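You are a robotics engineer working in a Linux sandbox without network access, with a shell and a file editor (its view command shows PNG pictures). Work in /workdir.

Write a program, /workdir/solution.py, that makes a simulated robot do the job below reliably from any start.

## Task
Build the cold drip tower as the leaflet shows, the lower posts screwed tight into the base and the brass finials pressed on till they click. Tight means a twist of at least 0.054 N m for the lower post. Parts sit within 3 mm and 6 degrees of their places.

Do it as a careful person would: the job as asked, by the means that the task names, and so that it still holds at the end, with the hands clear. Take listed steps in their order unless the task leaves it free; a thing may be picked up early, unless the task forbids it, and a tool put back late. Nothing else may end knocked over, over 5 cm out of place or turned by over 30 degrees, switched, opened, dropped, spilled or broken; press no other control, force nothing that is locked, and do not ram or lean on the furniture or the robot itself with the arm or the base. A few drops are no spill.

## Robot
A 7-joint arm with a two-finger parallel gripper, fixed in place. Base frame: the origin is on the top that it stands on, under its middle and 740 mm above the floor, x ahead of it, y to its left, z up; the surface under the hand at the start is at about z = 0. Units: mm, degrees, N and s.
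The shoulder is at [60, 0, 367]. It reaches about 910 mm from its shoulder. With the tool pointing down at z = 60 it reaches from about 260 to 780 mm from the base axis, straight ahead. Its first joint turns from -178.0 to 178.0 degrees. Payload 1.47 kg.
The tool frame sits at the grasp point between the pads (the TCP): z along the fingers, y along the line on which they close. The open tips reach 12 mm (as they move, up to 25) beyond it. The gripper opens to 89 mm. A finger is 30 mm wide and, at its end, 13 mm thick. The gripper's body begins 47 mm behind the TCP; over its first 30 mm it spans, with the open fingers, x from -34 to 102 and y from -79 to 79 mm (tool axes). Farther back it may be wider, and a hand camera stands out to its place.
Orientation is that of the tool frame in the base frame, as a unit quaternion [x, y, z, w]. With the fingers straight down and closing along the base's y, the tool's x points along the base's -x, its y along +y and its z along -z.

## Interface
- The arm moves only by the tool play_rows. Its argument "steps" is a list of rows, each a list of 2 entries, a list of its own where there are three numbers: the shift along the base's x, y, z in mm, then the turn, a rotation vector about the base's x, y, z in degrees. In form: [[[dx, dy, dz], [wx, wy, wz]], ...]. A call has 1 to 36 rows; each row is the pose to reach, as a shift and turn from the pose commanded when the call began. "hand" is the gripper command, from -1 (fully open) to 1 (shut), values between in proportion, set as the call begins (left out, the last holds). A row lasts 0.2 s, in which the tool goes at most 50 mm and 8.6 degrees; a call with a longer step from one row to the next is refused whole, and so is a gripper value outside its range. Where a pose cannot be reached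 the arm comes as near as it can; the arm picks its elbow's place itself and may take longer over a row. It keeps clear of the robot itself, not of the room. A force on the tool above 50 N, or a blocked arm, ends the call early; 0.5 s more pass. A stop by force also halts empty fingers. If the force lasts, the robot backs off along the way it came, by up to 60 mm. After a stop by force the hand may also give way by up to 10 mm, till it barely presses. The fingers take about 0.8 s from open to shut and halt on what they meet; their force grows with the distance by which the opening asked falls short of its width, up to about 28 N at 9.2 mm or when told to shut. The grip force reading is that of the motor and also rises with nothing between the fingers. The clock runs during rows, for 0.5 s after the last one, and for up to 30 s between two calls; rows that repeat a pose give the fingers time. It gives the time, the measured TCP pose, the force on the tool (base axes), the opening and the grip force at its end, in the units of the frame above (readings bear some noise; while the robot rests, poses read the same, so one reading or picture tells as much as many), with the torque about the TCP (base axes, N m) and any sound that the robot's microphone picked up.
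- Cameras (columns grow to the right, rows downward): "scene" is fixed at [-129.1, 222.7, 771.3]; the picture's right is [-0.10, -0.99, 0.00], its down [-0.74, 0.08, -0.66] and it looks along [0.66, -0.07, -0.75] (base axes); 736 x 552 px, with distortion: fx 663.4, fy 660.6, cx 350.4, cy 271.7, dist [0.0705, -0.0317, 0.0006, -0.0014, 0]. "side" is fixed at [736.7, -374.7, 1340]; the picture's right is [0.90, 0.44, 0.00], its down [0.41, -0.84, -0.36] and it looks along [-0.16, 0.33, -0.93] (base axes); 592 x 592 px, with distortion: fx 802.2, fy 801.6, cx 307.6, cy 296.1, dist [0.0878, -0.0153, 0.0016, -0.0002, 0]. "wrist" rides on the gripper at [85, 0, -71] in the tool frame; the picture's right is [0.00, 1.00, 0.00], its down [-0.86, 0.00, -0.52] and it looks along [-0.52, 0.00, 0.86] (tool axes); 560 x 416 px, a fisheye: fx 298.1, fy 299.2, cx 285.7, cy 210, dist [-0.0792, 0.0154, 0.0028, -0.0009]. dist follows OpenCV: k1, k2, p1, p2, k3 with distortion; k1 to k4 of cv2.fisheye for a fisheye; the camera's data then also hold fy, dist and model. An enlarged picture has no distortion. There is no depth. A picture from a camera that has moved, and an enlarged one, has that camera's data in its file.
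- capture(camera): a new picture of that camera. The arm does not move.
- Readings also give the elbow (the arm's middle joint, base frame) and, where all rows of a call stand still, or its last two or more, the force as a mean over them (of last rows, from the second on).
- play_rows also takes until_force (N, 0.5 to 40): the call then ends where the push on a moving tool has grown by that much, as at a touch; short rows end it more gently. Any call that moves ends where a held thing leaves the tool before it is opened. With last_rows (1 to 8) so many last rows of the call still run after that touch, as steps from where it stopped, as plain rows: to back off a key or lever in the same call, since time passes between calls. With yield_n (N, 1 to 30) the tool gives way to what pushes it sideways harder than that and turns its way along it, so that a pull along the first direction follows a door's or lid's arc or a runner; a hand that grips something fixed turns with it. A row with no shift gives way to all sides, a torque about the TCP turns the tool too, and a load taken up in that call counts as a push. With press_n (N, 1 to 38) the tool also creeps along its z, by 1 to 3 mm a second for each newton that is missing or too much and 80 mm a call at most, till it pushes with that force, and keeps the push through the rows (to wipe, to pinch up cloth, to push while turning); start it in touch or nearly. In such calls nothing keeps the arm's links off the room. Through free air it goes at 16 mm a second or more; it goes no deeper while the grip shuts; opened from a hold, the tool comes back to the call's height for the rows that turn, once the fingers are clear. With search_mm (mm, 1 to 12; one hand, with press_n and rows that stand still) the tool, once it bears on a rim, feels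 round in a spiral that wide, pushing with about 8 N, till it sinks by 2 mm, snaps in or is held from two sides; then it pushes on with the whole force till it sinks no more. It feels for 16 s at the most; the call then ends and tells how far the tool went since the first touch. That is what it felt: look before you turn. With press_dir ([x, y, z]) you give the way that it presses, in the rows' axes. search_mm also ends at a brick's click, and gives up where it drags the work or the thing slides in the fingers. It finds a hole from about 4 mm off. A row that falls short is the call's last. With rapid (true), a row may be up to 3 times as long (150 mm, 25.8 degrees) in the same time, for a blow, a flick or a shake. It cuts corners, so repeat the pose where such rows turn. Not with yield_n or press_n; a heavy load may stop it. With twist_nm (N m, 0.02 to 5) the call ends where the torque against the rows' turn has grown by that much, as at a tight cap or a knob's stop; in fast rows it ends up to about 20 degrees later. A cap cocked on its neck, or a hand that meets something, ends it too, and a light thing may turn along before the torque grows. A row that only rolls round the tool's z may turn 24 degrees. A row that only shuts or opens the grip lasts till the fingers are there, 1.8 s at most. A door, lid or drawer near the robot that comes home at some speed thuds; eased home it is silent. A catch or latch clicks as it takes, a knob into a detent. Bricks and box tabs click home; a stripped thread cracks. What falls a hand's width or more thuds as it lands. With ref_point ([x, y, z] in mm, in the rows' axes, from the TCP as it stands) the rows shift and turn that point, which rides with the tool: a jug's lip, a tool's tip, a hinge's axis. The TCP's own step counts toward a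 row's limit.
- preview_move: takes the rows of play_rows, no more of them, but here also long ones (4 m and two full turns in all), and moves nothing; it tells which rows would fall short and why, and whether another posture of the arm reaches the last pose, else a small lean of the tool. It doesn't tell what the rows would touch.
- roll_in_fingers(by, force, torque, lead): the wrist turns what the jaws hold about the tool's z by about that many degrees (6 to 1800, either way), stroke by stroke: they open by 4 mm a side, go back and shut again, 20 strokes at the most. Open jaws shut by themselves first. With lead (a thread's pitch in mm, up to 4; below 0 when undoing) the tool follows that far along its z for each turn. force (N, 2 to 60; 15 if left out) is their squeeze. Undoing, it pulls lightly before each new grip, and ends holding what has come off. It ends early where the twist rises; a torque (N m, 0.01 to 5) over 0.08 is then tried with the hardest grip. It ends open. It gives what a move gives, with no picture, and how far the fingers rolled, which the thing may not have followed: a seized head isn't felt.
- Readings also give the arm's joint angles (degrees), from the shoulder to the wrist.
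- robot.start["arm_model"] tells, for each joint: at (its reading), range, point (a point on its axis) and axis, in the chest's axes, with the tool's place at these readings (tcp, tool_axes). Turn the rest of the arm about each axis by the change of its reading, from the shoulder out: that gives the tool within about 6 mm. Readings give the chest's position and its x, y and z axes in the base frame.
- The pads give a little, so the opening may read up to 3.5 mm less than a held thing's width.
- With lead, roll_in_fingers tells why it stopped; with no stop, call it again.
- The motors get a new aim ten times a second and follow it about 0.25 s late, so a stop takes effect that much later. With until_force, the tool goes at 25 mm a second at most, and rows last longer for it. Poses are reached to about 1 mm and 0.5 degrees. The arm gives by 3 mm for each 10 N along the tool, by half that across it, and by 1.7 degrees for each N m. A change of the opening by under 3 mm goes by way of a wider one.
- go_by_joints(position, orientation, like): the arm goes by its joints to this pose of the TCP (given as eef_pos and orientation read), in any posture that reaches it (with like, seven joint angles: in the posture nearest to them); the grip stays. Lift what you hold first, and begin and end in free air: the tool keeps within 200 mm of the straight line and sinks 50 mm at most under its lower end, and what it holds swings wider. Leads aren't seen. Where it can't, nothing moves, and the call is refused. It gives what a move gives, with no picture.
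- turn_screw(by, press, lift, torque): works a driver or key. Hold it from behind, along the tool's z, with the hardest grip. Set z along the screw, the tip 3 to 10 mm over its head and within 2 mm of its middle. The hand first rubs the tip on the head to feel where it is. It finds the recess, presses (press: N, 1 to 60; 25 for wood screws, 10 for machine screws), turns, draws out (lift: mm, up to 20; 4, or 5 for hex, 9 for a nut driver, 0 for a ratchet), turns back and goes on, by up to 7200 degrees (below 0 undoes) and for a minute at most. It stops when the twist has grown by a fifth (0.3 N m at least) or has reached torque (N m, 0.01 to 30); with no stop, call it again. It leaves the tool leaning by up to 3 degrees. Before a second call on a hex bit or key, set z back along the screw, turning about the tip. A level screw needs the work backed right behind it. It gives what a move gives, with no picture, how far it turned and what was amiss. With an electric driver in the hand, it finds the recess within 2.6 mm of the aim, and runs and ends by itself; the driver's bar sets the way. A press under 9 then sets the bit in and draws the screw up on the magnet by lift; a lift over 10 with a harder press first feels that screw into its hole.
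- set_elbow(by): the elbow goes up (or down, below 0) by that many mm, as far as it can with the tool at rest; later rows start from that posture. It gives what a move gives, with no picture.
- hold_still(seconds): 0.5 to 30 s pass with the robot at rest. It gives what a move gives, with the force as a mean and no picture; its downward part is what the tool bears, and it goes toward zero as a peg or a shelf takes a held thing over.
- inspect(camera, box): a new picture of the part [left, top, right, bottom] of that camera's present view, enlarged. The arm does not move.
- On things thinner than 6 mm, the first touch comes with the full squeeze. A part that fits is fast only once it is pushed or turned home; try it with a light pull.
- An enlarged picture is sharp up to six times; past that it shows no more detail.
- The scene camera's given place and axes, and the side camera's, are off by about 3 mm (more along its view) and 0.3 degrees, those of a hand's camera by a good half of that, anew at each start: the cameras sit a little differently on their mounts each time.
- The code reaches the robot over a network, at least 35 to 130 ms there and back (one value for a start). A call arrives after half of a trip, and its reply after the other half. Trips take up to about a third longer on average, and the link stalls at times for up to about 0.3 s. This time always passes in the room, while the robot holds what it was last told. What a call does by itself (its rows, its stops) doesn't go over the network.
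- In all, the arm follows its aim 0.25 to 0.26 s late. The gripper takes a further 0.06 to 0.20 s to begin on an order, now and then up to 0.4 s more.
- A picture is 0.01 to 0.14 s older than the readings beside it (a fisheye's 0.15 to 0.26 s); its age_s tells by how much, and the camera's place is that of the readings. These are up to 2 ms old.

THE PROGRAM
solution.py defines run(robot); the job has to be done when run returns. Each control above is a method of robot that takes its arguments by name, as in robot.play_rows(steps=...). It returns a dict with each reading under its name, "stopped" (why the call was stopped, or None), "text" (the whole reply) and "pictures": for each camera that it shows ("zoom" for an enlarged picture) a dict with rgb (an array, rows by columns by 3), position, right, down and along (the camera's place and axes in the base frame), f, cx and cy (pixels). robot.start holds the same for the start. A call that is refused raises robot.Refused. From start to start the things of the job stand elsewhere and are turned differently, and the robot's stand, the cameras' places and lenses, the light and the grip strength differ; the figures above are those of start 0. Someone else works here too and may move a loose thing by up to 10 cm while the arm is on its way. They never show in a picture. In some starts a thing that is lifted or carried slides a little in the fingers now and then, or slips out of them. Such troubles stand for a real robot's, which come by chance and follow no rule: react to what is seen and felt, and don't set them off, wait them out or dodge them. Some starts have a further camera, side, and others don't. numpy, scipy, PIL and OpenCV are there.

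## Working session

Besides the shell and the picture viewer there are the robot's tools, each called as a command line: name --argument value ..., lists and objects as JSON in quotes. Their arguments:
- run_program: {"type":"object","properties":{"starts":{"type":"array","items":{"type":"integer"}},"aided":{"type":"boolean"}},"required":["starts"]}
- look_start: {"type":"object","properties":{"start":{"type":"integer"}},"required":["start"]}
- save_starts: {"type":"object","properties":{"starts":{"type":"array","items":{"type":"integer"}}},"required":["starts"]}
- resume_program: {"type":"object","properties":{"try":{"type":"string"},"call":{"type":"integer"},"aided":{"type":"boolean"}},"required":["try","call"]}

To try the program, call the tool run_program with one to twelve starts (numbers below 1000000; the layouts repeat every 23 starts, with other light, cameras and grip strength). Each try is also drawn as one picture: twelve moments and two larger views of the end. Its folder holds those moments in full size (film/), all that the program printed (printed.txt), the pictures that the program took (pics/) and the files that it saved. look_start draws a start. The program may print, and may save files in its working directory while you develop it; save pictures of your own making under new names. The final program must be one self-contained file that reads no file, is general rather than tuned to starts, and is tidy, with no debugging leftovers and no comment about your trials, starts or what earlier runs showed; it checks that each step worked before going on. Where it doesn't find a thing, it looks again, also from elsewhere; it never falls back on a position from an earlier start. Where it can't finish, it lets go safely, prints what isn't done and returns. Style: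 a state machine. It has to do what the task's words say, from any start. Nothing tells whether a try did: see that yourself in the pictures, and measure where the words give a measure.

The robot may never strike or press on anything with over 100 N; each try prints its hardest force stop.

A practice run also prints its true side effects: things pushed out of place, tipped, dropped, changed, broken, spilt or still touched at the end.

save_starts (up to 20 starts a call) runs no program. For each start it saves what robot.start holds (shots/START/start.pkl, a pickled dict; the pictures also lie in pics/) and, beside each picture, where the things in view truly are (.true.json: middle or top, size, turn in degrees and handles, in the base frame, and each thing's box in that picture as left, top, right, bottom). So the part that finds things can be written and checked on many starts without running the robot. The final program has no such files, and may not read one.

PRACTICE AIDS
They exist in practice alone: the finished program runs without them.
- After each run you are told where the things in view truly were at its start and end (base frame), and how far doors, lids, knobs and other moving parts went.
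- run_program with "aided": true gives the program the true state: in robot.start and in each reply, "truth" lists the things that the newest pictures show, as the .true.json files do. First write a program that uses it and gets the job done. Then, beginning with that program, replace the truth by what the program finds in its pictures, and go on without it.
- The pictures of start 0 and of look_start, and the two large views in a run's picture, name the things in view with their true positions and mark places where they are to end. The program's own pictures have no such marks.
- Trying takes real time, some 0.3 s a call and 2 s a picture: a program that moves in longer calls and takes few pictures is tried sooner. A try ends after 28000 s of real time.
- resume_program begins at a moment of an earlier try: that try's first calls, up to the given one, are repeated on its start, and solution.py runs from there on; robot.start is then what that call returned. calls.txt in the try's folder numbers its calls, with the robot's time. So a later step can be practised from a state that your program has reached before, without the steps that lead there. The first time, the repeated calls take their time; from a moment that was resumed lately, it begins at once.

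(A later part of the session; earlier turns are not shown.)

```bash
cd /workdir && cat src/3_planning.py
```

```text
# ------------------------------------------------------------------------------------------------
# Planning
# ------------------------------------------------------------------------------------------------

FINGER_GAP, ARM_GAP, TRAVEL_GAP = 1.2, 12, 20  # least clearances
SLACK = 0.3  # a gain in cost that is not worth searching for
YAWS = turn(Z, np.arange(0, 360, 15))

# hold is the part's pose in the tool frame; lean is the angle between the tool and the part's axis.
Grip = namedtuple("Grip", "hold width opening lean cost")
Stance = namedtuple("Stance", "cost tool posture")
Leg = namedtuple("Leg", "stance by_rows")
# The tool comes to the part from the stance hover, and last of all from the offset back.
Transfer = namedtuple("Transfer", "cost body grip hold back hover")


def first(options):
    return next(filter(None, options), None)


def cheapest(options):
    return min(options, key=lambda option: option.cost, default=None)


def shelf_grips(shape):
    """One finger, or a corner of it, goes into the middle hole and the other on the rim."""
    bore = shape.outline[0, 0]
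    for dip, lean in itertools.product((7, 5.5), (0, -45, 45) if shape is WIDE else (-45, 45)):
        inner = np.sqrt(bore ** 2 - (dip if lean else 15) ** 2)
        width, corner = shape.radius - inner, -15 * np.sign(lean)
        for side in (1, -1):
            tool = (shift([0, side * (inner + width / 2), shape.height - dip]) @ turn(Y, 180 + lean)
                    @ shift([-corner, 0, -fingertip(width)]))
            yield Grip(inv(tool), width, width + (12 if lean else 18), lean, abs(lean) / 30 + 7 - dip)


def round_grips(shape):
    """The pads lie on both sides of one of the spans, and the tool leans in the plane between them."""
    for rank, (low, high) in enumerate(shape.grips):
        line = np.linspace(low, high, 40)[:, None] * Z
        width = 2 * max(shape.outline[i:i + 2, 0].max() for i, _ in shape.bands
                        if shape.outline[i, 1] < high - 1 and shape.outline[i + 1, 1] > low)
        tip, body = fingertip(width), [Body(shape, np.eye(4))]
        for lean, height, depth, aside in itertools.product(
                range(-165, 181, 15), np.linspace(low + 2.5, high - 2.5, 3 + (high - low) // 25),
                (3, 7, 14), (0, -9, 9)):
            tool = shift(height * Z) @ turn(Y, 180 + lean) @ shift([-aside, 0, depth - tip])
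            on_pad = transform(inv(tool), line) - (tip - 19) * Z
            touch = (high - low) * np.mean((np.abs(on_pad[:, 0]) < 14) & (np.abs(on_pad[:, 2]) < 18.5))
            if touch > 4.5 and clearance(carried(tool, hand_balls(width + 3)), body) > 1:
                cost = (2 * rank + (lean / 90) ** 2 + abs(aside) / 18 + 3 * max(0, 1 - touch / 24) ** 2
                        + 2 * abs(np.sin(np.radians(lean))) / depth)
                yield Grip(inv(tool), width, width + 13, lean, cost)


@cache
def grips_for(shape):
    return sorted(shelf_grips(shape) if len(shape.holes) else round_grips(shape), key=lambda grip: grip.cost)


def posture_cost(postures):
    """Low where the elbow is up and no joint is near its end."""
    spare = np.minimum(postures - JOINT_LOW, JOINT_HIGH - postures) / [25, 25, 25, 7, 25, 25, 30]
    return np.sum((postures[..., [2, 4, 6]] / [70, 110, 200]) ** 2, -1) + 2 * np.sum((1 - spare).clip(0) ** 2, -1)


def tool_costs(tools, balls, obstacles, gap=FINGER_GAP):
    """A first rating of tool poses, by the gripper alone: infinite where it cannot be."""
    along, offset = tools[..., :3, 2], tools[..., :3, 3] - SHOULDER
    wrist = offset - HAND[2] * along
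    span = np.hypot(np.sum(wrist * along, -1), norm(np.cross(wrist, along), axis=-1) + HAND[0])
    lean = angle_between(along, -Z)
    costs, possible = np.full(lean.shape, np.inf), (span < 632) & (lean < 92)
    gaps = clearance(carried(tools[possible], balls), obstacles) - gap
    costs[possible] = np.where(gaps > 0, 2 * np.exp(-np.maximum(gaps, 0) / 2.5), np.inf)
    return costs + (lean / 60) ** 2 + 2 * ramp(span, 590, 632) ** 2


def stances_for(tool, obstacles, near, pull=1):
    """The few best postures that reach the pose with the arm clear of the obstacles."""
    postures = postures_for(tool)
    if not len(postures):
        return []
    gaps = clearance(arm_balls(postures), obstacles)
    costs = posture_cost(postures) + pull * norm(postures - near, axis=1) / 200 + 3 * (1 - gaps / NEAR) ** 2
    return [Stance(costs[i], tool, postures[i]) for i in np.argsort(costs) if gaps[i] >= ARM_GAP][:4]


def stance_after(stance, goal, obstacles):
    """The stance that the arm comes to when rows lead it straight to the goal, if it stays clear."""
    postures = follow(stance.posture, goal)
    if postures is None:
        return None
    gaps = clearance(arm_balls(postures), obstacles)
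    return Stance(stance.cost, goal, postures[-1]) if gaps.min() > min(ARM_GAP, gaps[0]) - 2 else None


def way_out(stance, balls, obstacles, directions, length, gap=FINGER_GAP / 2):
    """The stance that far along the direction which keeps the balls clearest, if any keeps that gap."""
    tools = shift(unit(directions)[:, None] * np.linspace(0, length, 8)[1:, None]) @ stance.tool
    gaps = clearance(carried(tools, balls), obstacles)
    order = np.argsort(0.5 * np.arange(len(tools)) - np.minimum(gaps, 3).sum(1))
    return first(stance_after(stance, tools[i, -1], obstacles) for i in order if gaps[i].min() > gap)


def retreat(stance, opening, obstacles, gap=FINGER_GAP / 2):
    """Two stances that take the open fingers off a part and on to where the camera sees it, or None."""
    back, balls = -stance.tool[:3, 2], hand_balls(opening)
    near = way_out(stance, balls, obstacles, [back, Z, back + Z], 30, gap)
    homeward = unit(SHOULDER - stance.tool[:3, 3])
    far = near and way_out(near, balls, obstacles, [back, back + Z, Z, Z + homeward], 70, gap)
    return far and (near, far)


def best_put(body, hold, width, places, obstacles, near, gap):
    """The best stance that sets the held body at one of the places and leaves the fingers that gap."""
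    tools, found = places @ inv(hold), []
    costs = tool_costs(tools, hand_balls(width + 8), obstacles, gap)
    for i in np.argsort(costs)[:24]:
        if costs[i] == np.inf or found and costs[i] + SLACK > cheapest(found).cost:
            break
        for stance in stances_for(tools[i], obstacles, near):
            if (stance_after(stance, shift(55 * Z) @ tools[i], obstacles)
                    and retreat(stance, width + 8, obstacles + [Body(body.shape, places[i])], gap - 0.6)):
                found.append(stance._replace(cost=stance.cost + costs[i]))
                break
    return cheapest(found)


def pick_options(body, places, obstacles):
    """Ways to grip the body that leave the gripper room at one of the places, the best first."""
    queue, order = [], itertools.count()
    for grip in grips_for(body.shape):
        while queue and queue[0][0] < 2 * grip.cost:
            yield heapq.heappop(queue)
        tools = body.pose @ YAWS @ inv(grip.hold)
        holds = inv(tools) @ body.pose if len(body.shape.holes) else grip.hold[None]
        puts = tool_costs(places @ inv(holds)[:, None], hand_balls(grip.width + 8), obstacles).min(1)
        if puts.min() < np.inf:
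            costs = grip.cost + tool_costs(tools, hand_balls(grip.opening), obstacles)
            for cost, tool, hold, put in zip(costs, tools, itertools.cycle(holds), itertools.cycle(puts)):
                if cost + put < np.inf:
                    heapq.heappush(queue, (cost + put, next(order), cost, grip, tool, hold))
    yield from sorted(queue)


def plan_transfer(body, places, obstacles, posture):
    """The best way to pick the body up and set it at one of the places, if there is one."""
    found, tried = [], Counter()
    for bound, _, cost, grip, tool, hold in pick_options(body, places, obstacles):
        if len(found) >= 16 or found and bound + 2 * SLACK > cheapest(found).cost:
            break
        attitude = tuple(np.round(tool[:3, :3].ravel(), 2))
        tried[attitude] += 1
        picks = stances_for(tool, obstacles, posture, 0.2) if tried[attitude] <= 2 else []
        way = first(retreat(pick, grip.opening, obstacles + [body]) for pick in picks)
        put = way and best_put(body, hold, grip.width, places, obstacles, way[0].posture, FINGER_GAP)
        if put:
            near, hover = way
            found.append(Transfer(cost + hover.cost + put.cost, body, grip, inv(tool) @ body.pose,
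                                  near.tool[:3, 3] - tool[:3, 3], hover))
    return cheapest(found)


def plan_screwing(post, obstacles, posture):
    """A stance straight over the standing post, 60 mm short of gripping it."""
    tools = post.pose @ shift(155 * Z) @ YAWS @ turn(Y, 180)
    return cheapest([stance for tool in tools for stance in stances_for(tool, obstacles, posture)])


def turned_places(shape, pose):
    """The places that differ from the pose only in how the part is turned about its axis."""
    return pose @ (YAWS[::8] if len(shape.holes) else YAWS)


def spare_places(body, scene, lying):
    """Places for the body on the clearest spot of the board: upright, or else on its side."""
    shape, obstacles = body.shape, scene.obstacles(body)
    spots = lattice(*[np.arange(low + shape.size, high - shape.size, 10) for low, high in BOARD.T[:2]], [0])
    spots = transform(scene.base.pose, spots.reshape(-1, 3))
    floor = [thing for thing in obstacles if thing not in (scene.table, scene.board)]
    room = sum(clearance(np.c_[spots + 15 * Z, np.full(len(spots), radius)][:, None], floor) * weight
               for radius, weight in ((shape.size - 20, 3), (shape.size + 20, 1)))
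    spot = spots[np.argmax(room - np.abs(norm(spots[:, :2], axis=1) - 520) / 6)]
    bearing = np.degrees(np.arctan2(spot[1], spot[0]))
    places = []
    for lean, heading in [(shape.resting_lean, bearing + h) for h in range(90, 271, 45)] if lying else [(0, 0)]:
        rest = posed(shape, spot, transform(turn(Z, heading) @ turn(Y, lean), Z)).pose
        rest[2, 3] += spot[2] - transform(rest, shape.circles)[..., 2].min()
        places.append(rest @ YAWS)
    return np.concatenate(places)


def plan_view(eye, target, camera, obstacles, posture, upright):
    """A stance with the hand's camera near that eye and the target a little above its middle.

    With upright, the wrist turns as far as is needed for the fingers to point down.
    """
    tools, extras = [], []
    inward = unit([-eye[0], -eye[1], 0] if norm(eye[:2]) > 450 else [eye[0], eye[1], 0])
    for up, pull in itertools.product((0, 60, -50, 130), (0, 60, 130)):
        moved = eye + up * Z + pull * inward
        tools.append(frame(moved, target - moved) @ YAWS @ turn(X, -10) @ inv(camera))
        extras.append(np.hypot(up, pull) / 25)
    tools = np.array(tools)
    costs = tool_costs(tools, hand_balls(FULL_OPENING), obstacles, TRAVEL_GAP) + np.array(extras)[:, None]
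    costs += upright * (angle_between(tools[..., :3, 2], -Z) / 15) ** 2
    tools, costs, found = tools.reshape(-1, 4, 4), costs.ravel(), []
    for i in np.argsort(costs)[:80]:
        if costs[i] == np.inf or found and costs[i] > cheapest(found).cost:
            break
        found += [stance._replace(cost=stance.cost + costs[i]) for stance in stances_for(tools[i], obstacles, posture)]
    return cheapest(found)


def plain_routes(ends, obstacles, laden):
    """The straight route, and then ever higher ones that go up, across and down."""
    yield [Leg(ends[1], laden)]
    heights = [end.tool[2, 3] for end in ends]
    for level in np.arange(max(heights), 440, 35):
        raised = [stance_after(end, shift((level - height) * Z) @ end.tool, obstacles)
                  for end, height in zip(ends, heights) if level > height]
        if all(raised):
            yield [Leg(stance, laden) for stance in raised + ends[1:]]


def waypoints(ends, obstacles):
    """Stances above and beside the two ends of a route, and its middle."""
    middle = (ends[0].posture + ends[1].posture) / 2
    for end in (*ends, Stance(0, link_poses(middle)[-1], middle)):
        outward = unit(end.tool[:3, 3] * [1, 1, 0])
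        inward, sideways = 0.4 * (480 - end.tool[:3, 3] @ outward) * outward, np.cross(Z, outward)
        offsets = [up * Z + aside for up in (40, 100, 170, 250, 340) for aside in (0 * Z, inward, -140 * sideways)]
        offsets += [up * Z + aside for up in (20, 120) for aside in 50 * circle(6)]
        for offset in offsets:
            if end.tool[2, 3] + offset[2] < 480:
                yield from stances_for(shift(offset) @ end.tool, obstacles, end.posture, 10)[:1]


def plan_route(posture, goal, balls, obstacles, laden):
    """Legs from the posture to the goal, or None. A load goes by rows wherever it can."""
    def gaps_at(postures):
        tools = link_poses(postures)[-1]
        everything = np.concatenate([arm_balls(postures) + [0, 0, 0, 4], carried(tools, balls)], -2)
        return tools[..., :3, 3], clearance(everything, obstacles)

    def try_leg(start, leg):
        """The posture after the leg, and a cost for how much closer than is safe it comes to things."""
        if leg.by_rows:
            tool = link_poses(start)[-1]
            samples = [twisted(tool, share * twist(tool, leg.stance.tool)) for share in np.linspace(0.15, 0.85, 6)]
            blocked = clearance(carried(np.array(samples), balls), obstacles).min() < 0
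            postures = None if blocked else follow(start, leg.stance.tool)
        else:
            postures = np.linspace(start, leg.stance.posture, 3 + int(np.abs(leg.stance.posture - start).max()))
        if postures is None or gaps_at(postures[2:-1:9])[1].min(initial=NEAR) < 0:
            return start, np.inf
        points, gaps = gaps_at(postures)
        way = np.r_[0, np.cumsum(norm(np.diff(points, axis=0), axis=1))]
        eased_off = np.minimum(gaps[0] + 0.15 * way, gaps[-1] + 0.15 * (way[-1] - way)) - 1.5
        bow = norm(points - np.linspace(points[0], points[-1], len(points)), axis=1).max()
        sag = points[[0, -1], 2].min() - points[:, 2].min()
        if np.any(gaps < np.minimum(eased_off, 4 if leg.by_rows else 10)) or bow > 170 or sag > 35:
            return start, np.inf
        risk = np.max(np.minimum(eased_off, TRAVEL_GAP) - gaps, initial=0) / (3 if leg.by_rows else 1.5)
        return postures[-1], risk + max(0, posture_cost(postures[-1]) - posture_cost(leg.stance.posture) - 0.5)

    ends = [Stance(0, link_poses(posture)[-1], posture), goal]
    for legs in plain_routes(ends, obstacles, laden):
        at, cost = posture, 0
        for leg in legs:
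            at, cost = try_leg(at, leg) if cost < SLACK else (at, cost)
        if cost < SLACK:
            return legs
    nodes = ends + [node for node in waypoints(ends, obstacles) if gaps_at(node.posture)[1] > 6]
    postures = np.array([node.posture for node in nodes])
    points, gaps = gaps_at(postures)
    costs = norm(points[:, None] - points, axis=2) / 200 + np.abs(postures[:, None] - postures).max(2) / 120
    queue, reached, order = [(0, 0, 0, True, 0, posture, [])], set(), itertools.count(1)
    while queue:
        bound, _, cost, checked, node, at, legs = heapq.heappop(queue)
        if node in reached or cost == np.inf:
            continue
        if not checked:
            at, extra = try_leg(at, legs[-1])
            heapq.heappush(queue, (bound + extra, next(order), cost + extra, True, node, at, legs))
        elif node == 1:
            return legs
        else:
            reached.add(node)
            for i, by_rows in itertools.product(set(range(len(nodes))) - reached, (False, True)):
                so_far = (cost + costs[node, i] + 0.5 + (i > 1) * max(0, TRAVEL_GAP - gaps[i]) / 4
                          + (by_rows != laden) * (6 if laden else 1))
                heapq.heappush(queue, (so_far + 1.5 * costs[i, 1], next(order), so_far, False, i, at,
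                                       legs + [Leg(nodes[i], by_rows)]))
    return None
```

```bash
cd /workdir && head -c 29000 src/4_machine.py
```

```text
# ------------------------------------------------------------------------------------------------
# The job
# ------------------------------------------------------------------------------------------------

# Where the hand's camera goes and what it looks at, from the foot of the base.
BASE_VIEWS = [((-120, 0, 290), (0, 0, 20)), ((60, -130, 260), (0, 0, 20)), ((40, 140, 280), (0, 0, 20))]
SURVEY_VIEWS = [((-140, -30, 390), (-240, 30, 0)), ((-200, 230, 390), (-250, 180, 0)),
                ((0, 230, 390), (0, 180, 0)), ((180, 210, 390), (250, 180, 0)),
                ((200, -30, 390), (260, 20, 0)), ((30, -50, 390), (0, 40, 0))]
TOWER_SPACE = np.array([[-90, -90, 100], [90, 90, 330]])
SEAT_SEARCH = [transform(turn(Z, 137.5 * k), 0.45 * np.sqrt(max(0, k - 1)) * X) for k in range(30)]
SETBACKS_PER_STEP = 10
THREAD_LEAD = 1.25


class Setback(Exception):
    """Something did not go as planned."""


class Refusal(Setback):
    """The robot would not do as it was asked."""


def eased(pose_at, step, swing):
    """Runs of poses from pose_at(0) to pose_at(1) that start and end gently, within a row's limits."""
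    shares = np.linspace(0, 1, 41)
    poses = [pose_at(share) for share in shares]
    moves = norm(np.reshape([twist(a, b) for a, b in zip(poses, poses[1:])], (-1, 2, 3)), axis=2)
    effort = np.r_[0, np.cumsum(np.max(moves / [step, swing], 1) + 1e-6)]
    runs = int(effort[-1] / 23) + 1
    time = np.linspace(0, 1, int(1.5 * effort[-1] / runs) + 3)[1:]
    return [[pose_at(share) for share in
             np.interp((run + time ** 2 * (3 - 2 * time)) * effort[-1] / runs, effort, shares)]
            for run in range(runs)]


class Arm:
    """The robot's controls in terms of poses."""

    def __init__(self, robot):
        self.robot, self.lens, self.width, self.clicked = robot, Lens(), None, False
        self.read(robot.start)
        self.aim = self.tool
        self.fisheye = robot.start["pictures"]["wrist"]
        self.camera = inv(self.tool) @ View(self.fisheye, self.lens).given

    @property
    def stance(self):
        return Stance(0, self.aim, self.posture)

    def read(self, reply):
        self.tool = shift(reply["eef_pos"])
        self.tool[:3, :3] = Rotation.from_quat(reply["orientation"]).as_matrix()
        self.posture, self.opening = np.array(reply["joint angles"]), reply["opening"]
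        self.stopped, self.text = reply.get("stopped"), reply.get("text", "")
        self.clicked |= bool(re.search("heard:.*(snap|click)", self.text))

    def call(self, control, **arguments):
        try:
            reply = getattr(self.robot, control)(**arguments)
        except self.robot.Refused as refusal:
            raise Refusal(f"{control} was refused: {refusal}") from None
        if "eef_pos" in reply:
            self.read(reply)
        return reply

    def holds(self):
        return self.width is not None and abs(self.opening - self.width + 1) < 4

    def moved(self, goal, may_touch=False):
        """Checks how the last call ended, and tells whether that was at a touch."""
        self.aim = self.tool if self.stopped else goal
        if self.width is not None and not self.holds():
            raise Setback("the part left the fingers")
        if self.stopped and not (may_touch and "as much as was asked" in self.stopped):
            raise Setback(self.stopped)
        return bool(self.stopped)

    def play(self, poses, **options):
        steps = [twist(self.aim, pose).reshape(2, 3).tolist() for pose in poses]
        self.call("play_rows", steps=steps, **options)
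        return self.moved(poses[-1], "until_force" in options)

    def line(self, goal, step=25):
        start, change = self.aim, twist(self.aim, goal)
        for poses in eased(lambda share: twisted(start, share * change), step, 6):
            self.play(poses)

    def feel(self, goal, force, step=2.5):
        """Goes slowly to the goal, or till it meets that force. Tells whether it did."""
        change = twist(self.aim, goal)
        count = min(36, 1 + int(norm(change[:3]) / step))
        return self.play([twisted(self.aim, change * (i + 1) / count) for i in range(count)], until_force=force)

    def swing(self, posture):
        goal = link_poses(posture)[-1]
        self.call("go_by_joints", position=goal[:3, 3].tolist(), like=posture.tolist(),
                  orientation=Rotation.from_matrix(goal[:3, :3]).as_quat().tolist())
        self.moved(goal)

    def open(self, opening):
        self.width = None
        self.play([self.aim] * 2, hand=float(np.clip(1 - 2 * opening / FULL_OPENING, -1, 1)))

    def shut(self, width):
        """Shuts the fingers, and tells whether they met something of that width."""
        self.play([self.aim] * 4, hand=1)
        self.width = width
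        if not self.holds():
            self.width = None
        return self.holds()

    def roll(self, degrees, torque):
        """Screws the post between the fingers, and tells whether the twist rose to the torque."""
        self.width = None
        self.call("roll_in_fingers", by=degrees, torque=torque, force=15, lead=THREAD_LEAD * np.sign(degrees))
        self.aim = self.tool
        return "rose to the torque" in self.text

    def look(self, target, radius):
        """A sharp view, from the hand's camera, of what lies within the radius of the target."""
        self.call("hold_still", seconds=0.8)
        lens, (height, width) = self.fisheye, self.fisheye["rgb"].shape[:2]
        local = transform(inv(self.tool @ self.camera), target)
        angle = np.radians(angle_between(local, Z))
        angle *= 1 + np.dot(lens["dist"], angle ** np.array([2, 4, 6, 8]))
        half = np.clip(lens["f"] * np.arctan(radius / norm(local)), 36, height / 2 - 1)
        middle = np.clip(lens["f"] * angle * unit(local[:2]) + [lens["cx"], lens["cy"]],
                         half, [width - half, height - half])
        reply = self.call("inspect", camera="wrist", box=[int(edge) for edge in (*middle - half, *middle + half)])
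        return View(reply["pictures"]["zoom"], self.lens, self.tool, self.opening)

    def overview(self):
        height, width = self.robot.start["pictures"]["scene"]["rgb"].shape[:2]
        return View(self.call("inspect", camera="scene", box=[0, 0, width, height])["pictures"]["zoom"], Lens())


class Builder:
    """The state machine. Each state is a method that returns the next, or None at the end."""

    def __init__(self, robot):
        self.arm, self.scene = Arm(robot), None
        self.index, self.setbacks = None, Counter()  # the leaflet's step, and each step's setbacks
        self.body = self.plan = self.hold = None  # the part at hand, and its pose in the tool frame
        self.places = self.place = None  # where that part may go, and where it is going
        self.aside, self.shifted = False, []  # whether it only goes aside, and what has gone aside
        self.last_seen = None  # where to look first for a part that has gone astray

    def run(self):
        state = self.find_board
        while state:
            try:
                state = state()
            except Setback as setback:
                print(f"Setback in {state.__name__}: {setback}")
                self.setbacks[self.index] += 1
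                state = self.recover if self.setbacks[self.index] <= SETBACKS_PER_STEP + 1 else self.give_up

    # Helpers

    @property
    def step(self):
        return STEPS[self.index]

    def seat_of(self, index):
        """Where the part of that step belongs: upright, on its support as that was seen to stand."""
        step, base = STEPS[index], self.scene.base
        seat = shift(nominal_foot(index))
        if step.support is not None:
            mouth = step.offset.clip(0) + step.entry * Z
            seat[:2, 3] = base.local(transform(self.scene.placed[step.support].pose, mouth))[:2]
        return base.pose @ seat

    def is_in_seat(self, body):
        """Whether the body stands in the seat of the present step, though perhaps not yet fast."""
        off = body.centre - Body(body.shape, self.seat_of(self.index)).centre
        lean = angle_between(body.axis * np.sign(body.axis[2]) if len(body.shape.holes) else body.axis, Z)
        return norm(off[:2]) < 2.5 and abs(off[2]) < (6 if body.shape in (LOWER, FINIAL) else 2.2) and lean < 5

    def missing(self):
        return list((Counter(step.shape for step in STEPS)
                     - Counter(body.shape for body in self.scene.parts())).elements())

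    def obstacles(self):
        return self.scene.obstacles(self.body if self.arm.holds() else None)

    def balls(self):
        """Balls that fill the hand and what it holds, in the tool frame."""
        hand = hand_balls(self.arm.opening)
        return np.r_[hand, carried(self.hold, self.body.shape.skin)] if self.arm.holds() else hand

    def go(self, stance, opening=None):
        """Takes the arm to the stance, with what it holds, and there sets the fingers' opening."""
        route = stance and plan_route(self.arm.posture, stance, self.balls(), self.obstacles(), self.arm.holds())
        if not route:
            raise Setback("there is no clear way")
        for waypoint, by_rows in route:
            try:
                self.arm.line(waypoint.tool, 30) if by_rows else self.arm.swing(waypoint.posture)
            except Refusal:
                self.scene.shunned.append(Body(Block((0, 0, 0)), link_poses(waypoint.posture)[5]))
                raise
        if opening and abs(opening - self.arm.opening) > 3:
            self.arm.open(opening)

    def view_from(self, eye, target, radius, upright=False):
        stance = plan_view(eye, target, self.arm.camera, self.obstacles(), self.arm.posture, upright)
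        self.go(stance, FULL_OPENING)
        return self.arm.look(target, radius)

    def views_of(self, layout, radius, upright=False):
        raised = np.array([0.35 * self.scene.tower_height() * Z, 0 * Z])
        return [self.view_from(*transform(self.scene.base.pose, pair + raised), radius, upright) for pair in layout]

    def views_round(self, target, radius, height, spread, count=3):
        eyes = target + height * Z - spread * circle(count) @ self.scene.base.pose[:3, :3].T
        return [self.view_from(eye, target, radius) for eye in eyes]

    def tower_views(self):
        top = self.scene.tower_height()
        return self.views_round(transform(self.scene.base.pose, top / 2 * Z), 110 + top / 3, 200 + top / 6, 250, 4)

    def take_stock(self, views, regions):
        """Brings the list of loose parts up to date with the views."""
        scene = self.scene
        finder = Finder(views, scene, scene.inlays + list(scene.placed.values()))
        for body in list(scene.loose):
            if sum(finder.sees(body, view) for view in views) >= 2 and not finder.confirms(body):
                scene.loose.remove(body)
            else:
                finder.account_for(body)
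        for region in regions:
            scene.loose += finder.find(self.missing(), region)

    def withdraw(self):
        """Takes the open fingers off the part."""
        arm = self.arm
        way = retreat(arm.stance, arm.opening, self.scene.obstacles(), -NEAR)
        arm.line(way[0].tool if way else shift(30 * unit(Z - arm.aim[:3, 2])) @ arm.aim, 12)
        arm.line(way[1].tool if way else shift(40 * Z) @ arm.aim, 35)

    def see_hold(self):
        """Looks how the part lies in the fingers now, and tells whether it is seen there."""
        arm, shape = self.arm, self.body.shape
        expected = arm.tool @ self.hold
        view = arm.look(Body(shape, expected).centre, 1.1 * shape.size + 10)
        score, body = find_held(shape, expected, arm.tool, view, [self.scene.base, *self.scene.placed.values()])
        if score > CLOSE_SCORE[shape.material]:
            self.hold = inv(arm.tool) @ body.pose
        return score > CLOSE_SCORE[shape.material]

    def see_part(self):
        """Looks whether the part still is where it was seen, and sets its pose afresh."""
        body = self.body
        if not still_there(body, self.arm.look(body.centre, 1.15 * body.shape.size + 10), self.scene.obstacles(body)):
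            self.scene.doubt(body)
            raise Setback(f"the {body.shape.name} is not where it was seen")

    def put_stance(self):
        return best_put(self.body, self.hold, self.arm.opening, self.places, self.obstacles(), self.arm.posture, -0.5)

    def height_over_place(self):
        return (self.arm.tool @ self.hold)[2, 3] - self.place[2, 3]

    def settle(self, body):
        """Notes that the part at hand now stands there on its own."""
        self.scene.loose.remove(self.body)
        self.scene.loose.append(body)
        self.body, self.last_seen = body, body.centre

    def let_go(self, body):
        self.arm.open(self.arm.opening + 9)
        self.settle(body)
        self.withdraw()

    def lower_anywhere(self):
        """Lowers what the hand holds till it bears on something, and lets go."""
        while self.arm.aim[2, 3] > 0 and not self.arm.feel(shift(-100 * Z) @ self.arm.aim, 3):
            pass
        self.let_go(Body(self.body.shape, self.arm.tool @ self.hold))

    # States

    def find_board(self):
        """Finds the board in the scene camera, and failing that from other places as well."""
        arm, views = self.arm, []
        for bearing in (None, -15, -55, 25):
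            if bearing is not None:
                arm.line(shift(max(0, 330 - arm.aim[2, 3]) * Z) @ arm.aim)
                lookout = turn(Z, bearing) @ shift([400, 0, 330]) @ turn(Y, 160) @ turn(Z, 180)
                arm.swing(stances_for(lookout, STAND, arm.posture)[0].posture)
                views.append(arm.look(transform(lookout, 350 * Z - 70 * X), 270))
            views.append(arm.overview())
            score, base = find_board(views)
            if score > 0.45:
                self.scene = Scene(base)
                return self.survey
        raise Setback("the board is not to be seen")

    def survey(self):
        """Measures the base, learns how the hand's camera sits, and finds all that is on the table."""
        scene, lens = self.scene, self.arm.lens
        close, wide = self.views_of(BASE_VIEWS, 110, upright=True), self.views_of(SURVEY_VIEWS, 225)
        lens.board_colour = board_colour(wide, scene.base)
        base = measure_base(scene, close, wide)
        if base is None:
            raise Setback("the base is not where it seemed to be")
        leaflet = find_leaflet(wide, base)
        self.scene = Scene(base, leaflet, find_cloth(wide, base, leaflet))
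        self.take_stock(wide + close, [WORK_SPACE])
        return self.choose

    def choose(self):
        """Picks the leaflet's next step, a part for it, and a way to bring that to its seat."""
        scene, arm = self.scene, self.arm
        self.index = next((i for i in range(len(STEPS)) if i not in scene.placed), None)
        if self.index is None:
            return self.review
        shape, self.aside = self.step.shape, False
        bodies = [body for body in scene.loose if body.shape is shape]
        if not bodies:
            raise Setback(f"no {shape.name} has been found")
        seated = [body for body in bodies if self.is_in_seat(body)]
        if seated and shape not in (LOWER, FINIAL):
            self.body = seated[0]
            return self.verify
        self.places = turned_places(shape, self.seat_of(self.index) @ shift(self.step.short * Z))
        plans = [plan_transfer(body, self.places, scene.obstacles(body), arm.posture) for body in seated or bodies]
        self.plan = cheapest(filter(None, plans))
        return self.approach if self.plan else self.make_way

    def make_way(self):
        """Sets the part down so that it can be gripped better, or else moves a neighbour aside."""
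        scene, self.aside = self.scene, True
        self.setbacks[self.index] += 1
        part = next(body for body in scene.loose if body.shape is self.step.shape)
        options = [(part, False)] if part.shape in STEADY else []
        options += [(part, True)] if part.axis[2] < 0.8 else []
        seat = self.seat_of(self.index)[:3, 3]
        others = [body for body in scene.loose if body is not part and body not in self.shifted]
        for body in sorted(others, key=lambda b: min(norm(b.centre - part.centre), norm(b.centre - seat)))[:3]:
            options.append((body, body.shape not in STEADY))
        for body, lying in options if self.setbacks[self.index] <= SETBACKS_PER_STEP else ():
            self.places = spare_places(body, scene, lying)
            self.plan = plan_transfer(body, self.places, scene.obstacles(body), self.arm.posture)
            if self.plan:
                return self.approach
        self.last_seen = part.centre
        raise Setback(f"the {part.shape.name} cannot be gripped")

    def approach(self):
        """Goes to just short of the part, and looks whether it still is where it was seen."""
        plan, body = self.plan, self.plan.body
        self.body, self.last_seen = body, body.centre
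        if self.arm.opening > plan.grip.opening:
            self.arm.open(plan.grip.opening)
        self.go(plan.hover, plan.grip.opening)
        self.see_part()
        self.arm.line(shift(plan.back) @ body.pose @ inv(plan.hold), 35)
        self.see_part()
        return self.grasp

    def grasp(self):
        arm, body, plan = self.arm, self.body, self.plan
        tool = body.pose @ inv(plan.hold)
        if arm.feel(tool, 5, 5):
            raise Setback(f"the fingers met something on their way to the {body.shape.name}")
        if not arm.shut(plan.grip.width):
            arm.open(plan.grip.opening)
            raise Setback(f"the fingers missed the {body.shape.name}")
        landing = transform(inv(arm.tool), tool[:3, 3])
        self.hold, arm.clicked = shift(landing * [1, 0, 1]) @ plan.hold, False
        if not self.aside and self.is_in_seat(body):
            self.place = self.seat_of(self.index)
            return self.screw if body.shape is LOWER else self.press
        return self.lift

    def lift(self):
        """Takes the part out of where it lies, and on up over the other parts."""
        arm, body = self.arm, self.body
        directions = [Z, body.axis * np.sign(body.axis[2]), *leaning_axes(Z, 30, 8), *leaning_axes(Z, 75, 8)]
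        lifted = way_out(arm.stance, self.balls(), self.obstacles(), directions, 40, -NEAR)
        arm.line(lifted.tool if lifted else shift(40 * Z) @ arm.aim, 10)
        lowest = carried(arm.aim, self.balls())[:, 2].min()
        raised = lowest < 90 and way_out(arm.stance, self.balls(), self.obstacles(), [Z], 105 - lowest, 3)
        if raised:
            arm.line(raised.tool)
        return self.carry

    def carry(self):
        """Brings the part to just over its place, and there looks how it lies in the fingers."""
        arm, height = self.arm, 35 if self.aside else self.step.entry - self.step.short + 22
        for _ in range(3):
            put = self.put_stance()
            if not put:
                break
            self.place = put.tool @ self.hold
            self.go(stance_after(put, shift(height * Z) @ put.tool, self.obstacles()))
            if not self.see_hold():
                raise Setback(f"the {self.body.shape.name} is not seen in the fingers")
            tool = self.place @ inv(self.hold)
            room = clearance(carried(tool, hand_balls(arm.opening + 4)), self.obstacles()) > -1
            if room and np.abs(twist(put.tool, tool)).max() < 8:
                return self.set_down if self.aside else self.seat
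        raise Setback(f"the {self.body.shape.name} cannot be brought to its place as it is held")

    def seat(self):
        """Lowers the part into its seat; where it lands on the rim, tries again all round."""
        arm, step = self.arm, self.step
        beyond, arm.clicked = 0 if step.shape is FILTER else 3.5, False
        for attempt, offset in enumerate(SEAT_SEARCH):
            goal = shift(offset) @ self.place @ inv(self.hold)
            arm.line(shift((step.entry - step.short + 4) * Z) @ goal, 10)
            arm.feel(shift(-beyond * Z) @ goal, 4)
            if attempt % 8 == 0 and self.height_over_place() > 2 and not arm.clicked:
                self.see_hold()
            if self.height_over_place() < (6 if step.shape is FINIAL else 2):
                return {LOWER: self.screw, FINIAL: self.press}.get(step.shape, self.release)
        raise Setback(f"the {step.shape.name} does not go into its seat")

    def press(self):
        """Presses the finial on till it clicks. One that does not give at all has clicked before."""
        arm = self.arm
        for force in (8, 14, 20):
            if not arm.clicked:
                arm.feel(shift(-(5 + force / 3) * Z) @ arm.aim, force, 1.5)
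        if not arm.clicked and self.height_over_place() > 1.5:
            raise Setback("the finial does not click")
        return self.release

    def screw(self):
        """Screws the lower post in till it is tight, holding it from straight above."""
        arm, scene = self.arm, self.scene
        post = Body(LOWER, self.place)
        if angle_between(self.hold[:3, 2], -Z) > 2 or norm(transform(self.hold, 90 * Z)[:2]) > 1.5:
            self.let_go(post)
            self.go(plan_screwing(post, scene.obstacles(), arm.posture), 28)
            if arm.feel(shift(-60 * Z) @ arm.aim, 5, 5):
                raise Setback("the fingers met something on their way to the post")
        else:
            self.settle(post)
        if not any(arm.roll(1500, 0.08) for _ in range(3)) or not any(arm.roll(90, 0.11) for _ in range(2)):
            raise Setback("the post does not come tight")
        post.pose = self.seat_of(self.index)
        self.withdraw()
        return self.verify

    def release(self):
        self.let_go(Body(self.step.shape, self.place @ shift(-self.step.short * Z)))
        return self.verify

    def verify(self):
        """Looks whether the part sits in its seat: from here, and in doubt from all round."""
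        body, scene = self.body, self.scene
        views = [self.arm.look(body.centre, 1.15 * body.shape.size + 10)]
        if not is_seated(body, views, scene.obstacles(body)):
            views = self.views_round(body.centre, body.shape.size + 25, 220, 170)
            if not is_seated(body, views, scene.obstacles(body)):
                scene.doubt(body)
                raise Setback(f"the {body.shape.name} does not sit in its seat")
        scene.loose.remove(body)
        scene.placed[self.index], scene.shunned = body, []
        return self.choose

    def set_down(self):
        """Sets the part down out of the way and lets go of it."""
        arm = self.arm
        goal = self.place @ inv(self.hold)
        arm.line(shift(8 * Z) @ goal, 10)
        arm.feel(shift(-6 * Z) @ goal, 2)
        self.let_go(Body(self.body.shape, arm.tool @ self.hold))
        self.shifted.append(self.body)
        return self.search

    def search(self):
        """Looks round where a part was last seen, and over the whole table if any is still missing."""
        scene = self.scene
        if self.setbacks[self.index] > SETBACKS_PER_STEP:
            return self.give_up
        spot = None if self.last_seen is None else scene.base.local(self.last_seen) * [1, 1, 0]
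        at_tower = spot is not None and norm(spot) < 130 and scene.placed
        if spot is not None and not at_tower:
            region = np.clip(spot + [[-140, -140, -99], [140, 140, 199]], *WORK_SPACE)
            height = max(290, scene.tower_height() + 320 - norm(spot))
            self.take_stock(self.views_round(transform(scene.base.pose, spot + 20 * Z), 150, height, 120), [region])
        if at_tower:
            self.take_stock(self.tower_views(), [TOWER_SPACE, WORK_SPACE])
        if self.missing():
            self.take_stock(self.views_of(SURVEY_VIEWS, 225), [WORK_SPACE])
        if self.missing() and scene.placed and not at_tower:
            self.take_stock(self.tower_views(), [TOWER_SPACE, WORK_SPACE])
        self.last_seen, scene.doubted = None, []
        return self.choose

    def recover(self):
        """After a setback: frees the hand without harm, then looks at the table afresh."""
        arm, scene = self.arm, self.scene
        if scene is None or scene.unseen:
            return self.find_board
        if arm.holds():
            self.aside, shape = True, self.body.shape
            spare = [spare_places(self.body, scene, lying) for lying in (False, True) if lying or shape in STEADY]
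            for self.places in [*spare[:-1], turned_places(shape, self.body.pose), spare[-1]]:
                if self.put_stance():
                    return self.lift
            self.lower_anywhere()
        elif arm.width is not None:
            arm.width, self.last_seen = None, transform(arm.tool, 0 * Z)
            scene.doubt(self.body)
        if clearance(carried(arm.aim, hand_balls(arm.opening)), scene.obstacles()) < 25:
            self.withdraw()
        return self.search

    def review(self):
        """Looks at the finished tower from all round."""
        views = self.tower_views()
        return self.finish

    def finish(self):
        print("The tower is built.")

    def give_up(self):
        """Lets go safely and tells what is left."""
        try:
            if self.arm.holds():
                self.lower_anywhere()
        except Setback as setback:
            print(f"The hand could not be cleared: {setback}")
        placed = self.scene.placed if self.scene else {}
        print("Not done:", ", ".join(step.shape.name for i, step in enumerate(STEPS) if i not in placed))


def run(robot):
    Builder(robot).run()
```

```bash
cd /workdir && tail -c +29001 src/4_machine.py; echo -----------; cat dev/harness.py; cat dev/build.sh
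```

```text
-----------


# ---- development harness ----
import pickle as _pk, time as _tm, traceback as _tb, os as _os
cv2.setNumThreads(1)
_LOG = None
def log(*a):
    print(*a, file=_LOG, flush=True)
class _Proxy:
    def __init__(s, robot):
        s.r, s.start, s.Refused, s.n, s.tag, s.t, s.truth = robot, robot.start, robot.Refused, 0, '', 0, None
        s.last = robot.start
    def __getattr__(s, name):
        def f(**k):
            try: r = getattr(s.r, name)(**k)
            except s.Refused as e:
                log('   REFUSED', name, e, np.round(s.last['joint angles']), {a: np.round(b) for a, b in k.items() if a in ('position', 'like')}); raise
            s.n += 1; r0 = r
            if 'eef_pos' in r: s.last = r
            else: r = dict(s.last, **r)
            s.t = r['time_s']
            extra = [l for l in r['text'].split('\n') if l.strip() and not l.startswith(('time_s', 'eef_pos', 'orient', 'ft_force', 'torque', 'opening', 'gripper_f', 'joint', 'elbow', 'chest', 'stops so', 'mean force'))]
            kk = {a: (len(b) if a == 'steps' else b) for a, b in k.items() if a not in ('position', 'orientation', 'like', 'camera')}
            if name != 'hold_still':
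                log('  ', s.n, '%.0f' % r['time_s'], name, kk, r['eef_pos'], 'o', r['opening'], 'F', r['ft_force'], 'q', np.round(r['joint angles']).astype(int).tolist(), ' ; '.join(extra)[:200] if name != 'inspect' else '')
            if name == 'inspect':
                p = dict(r['pictures']['zoom']); p['rgb'] = cv2.imencode('.png', p['rgb'])[1]
                _pk.dump(dict(pic=p, state={a: r[a] for a in ('eef_pos', 'orientation', 'opening', 'joint angles')}, truth=r.get('truth')), open('%03d_%s.pkl' % (s.n, s.tag), 'wb'))
            return r0
        return f
def _spy(name):
    fn = globals()[name]
    def f(*a, **k):
        t = _tm.process_time(); first = a[0]; before = first.pose if isinstance(first, Body) else a[1]
        r = fn(*a, **k)
        if name == 'find_held':
            b = r.body; log('   @', name, b.shape.name, '%.2f' % r.score, twist(inv(a[2]) @ before, inv(a[2]) @ b.pose).round(1), '%.1fs' % (_tm.process_time() - t))
            _pk.dump((b.shape.name, before, b.pose, _P.n), open('%03d_held.dat' % _P.n, 'wb'))
        else:
            V = a[1] if isinstance(a[1], list) else [a[1]]
            log('   @', name, first.shape.name, r, '%.2f' % edge_score(first, V, a[2]), twist(before, first.pose).round(1), first.centre.round(1))
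            _pk.dump((first.shape.name, before, first.pose, _P.n, [(b.shape.name, b.pose) for b in a[2] if isinstance(b.shape, Shape) and b.shape.name != 'holder']), open('%03d_%s.dat' % (_P.n, name), 'wb'))
        return r
    globals()[name] = f
def _dump(b):
    sc = b.scene
    return dict(base=sc.base.pose, leaflet=sc.leaflet.pose, cloth=[(c.shape.rounding, c.pose) for c in sc.cloth], loose=[(x.shape.name, x.pose) for x in sc.loose],
                placed={i: x.pose for i, x in sc.placed.items()}, mount=b.arm.lens.mount, colour=b.arm.lens.board_colour, posture=b.arm.posture, camera=b.arm.camera, index=b.index)
class Stop(Exception): pass
def run(robot):
    global _LOG, _P
    _LOG = open('log.txt', 'w'); np.set_printoptions(precision=2, suppress=True, linewidth=200); t0 = _tm.time()
    _P = _Proxy(robot)
    for n in ('still_there', 'find_held', 'is_seated'): _spy(n)
    def wrap(name):
        fn = getattr(Builder, name)
        def f(self):
            _P.tag = name; c = _tm.process_time()
            log(name, self.index, self.index is not None and self.step.shape.name, 'real %.0f' % (_tm.time() - t0))
            if name in ('choose', 'review'): _pk.dump(_dump(self), open('%03d_scene.dat' % _P.n, 'wb'))
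            if name == STOP_AT or _P.t > MAX_T: print('dev stop'); raise Stop
            try: r = fn(self)
            except Setback as e:
                log('SETBACK', name, e); raise
            if name in ('survey', 'search'): log('   @ found', [(x.shape.name, x.centre.round().tolist(), round(angle_between(x.axis, Z))) for x in self.scene.loose], 'missing', [x.name for x in self.missing()], 'mount', twist(np.eye(4), self.arm.lens.mount), 'base', twist(np.eye(4), self.scene.base.pose))
            if name in ('choose', 'make_way') and r.__name__ == 'approach': p = self.plan; log('   @ plan', p.body.shape.name, p.body.centre.round(), 'T%.0f' % angle_between(p.body.axis, Z), 'lean', p.grip.lean, 'hold', p.hold[:3, 3].round(), 'cost %.1f' % p.cost, 'cpu %.1f' % (_tm.process_time() - c))
            return r
        f.__name__ = name; setattr(Builder, name, f)
    src = open(__file__).read() if '__file__' in globals() and _os.path.exists(__file__) else ''
    for n in STATES: wrap(n)
    try: HOOK(_P)
    except Stop: pass
    except Exception: log(_tb.format_exc()); print(_tb.format_exc()[-200:])
    print('sim %.0f real %.0f cpu %.0f' % (_P.t, _tm.time() - t0, _tm.process_time()))
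STATES = 'find_board survey choose make_way approach grasp lift carry seat press screw release verify set_down search recover review finish give_up'.split()
STOP_AT = None; MAX_T = 2000; SETBACKS_PER_STEP = 5
def HOOK(robot): Builder(robot).run()
cd /workdir; cat src/[1-4]_*.py > dev/sol.py; cat dev/sol.py dev/harness.py $1 > solution.py
```

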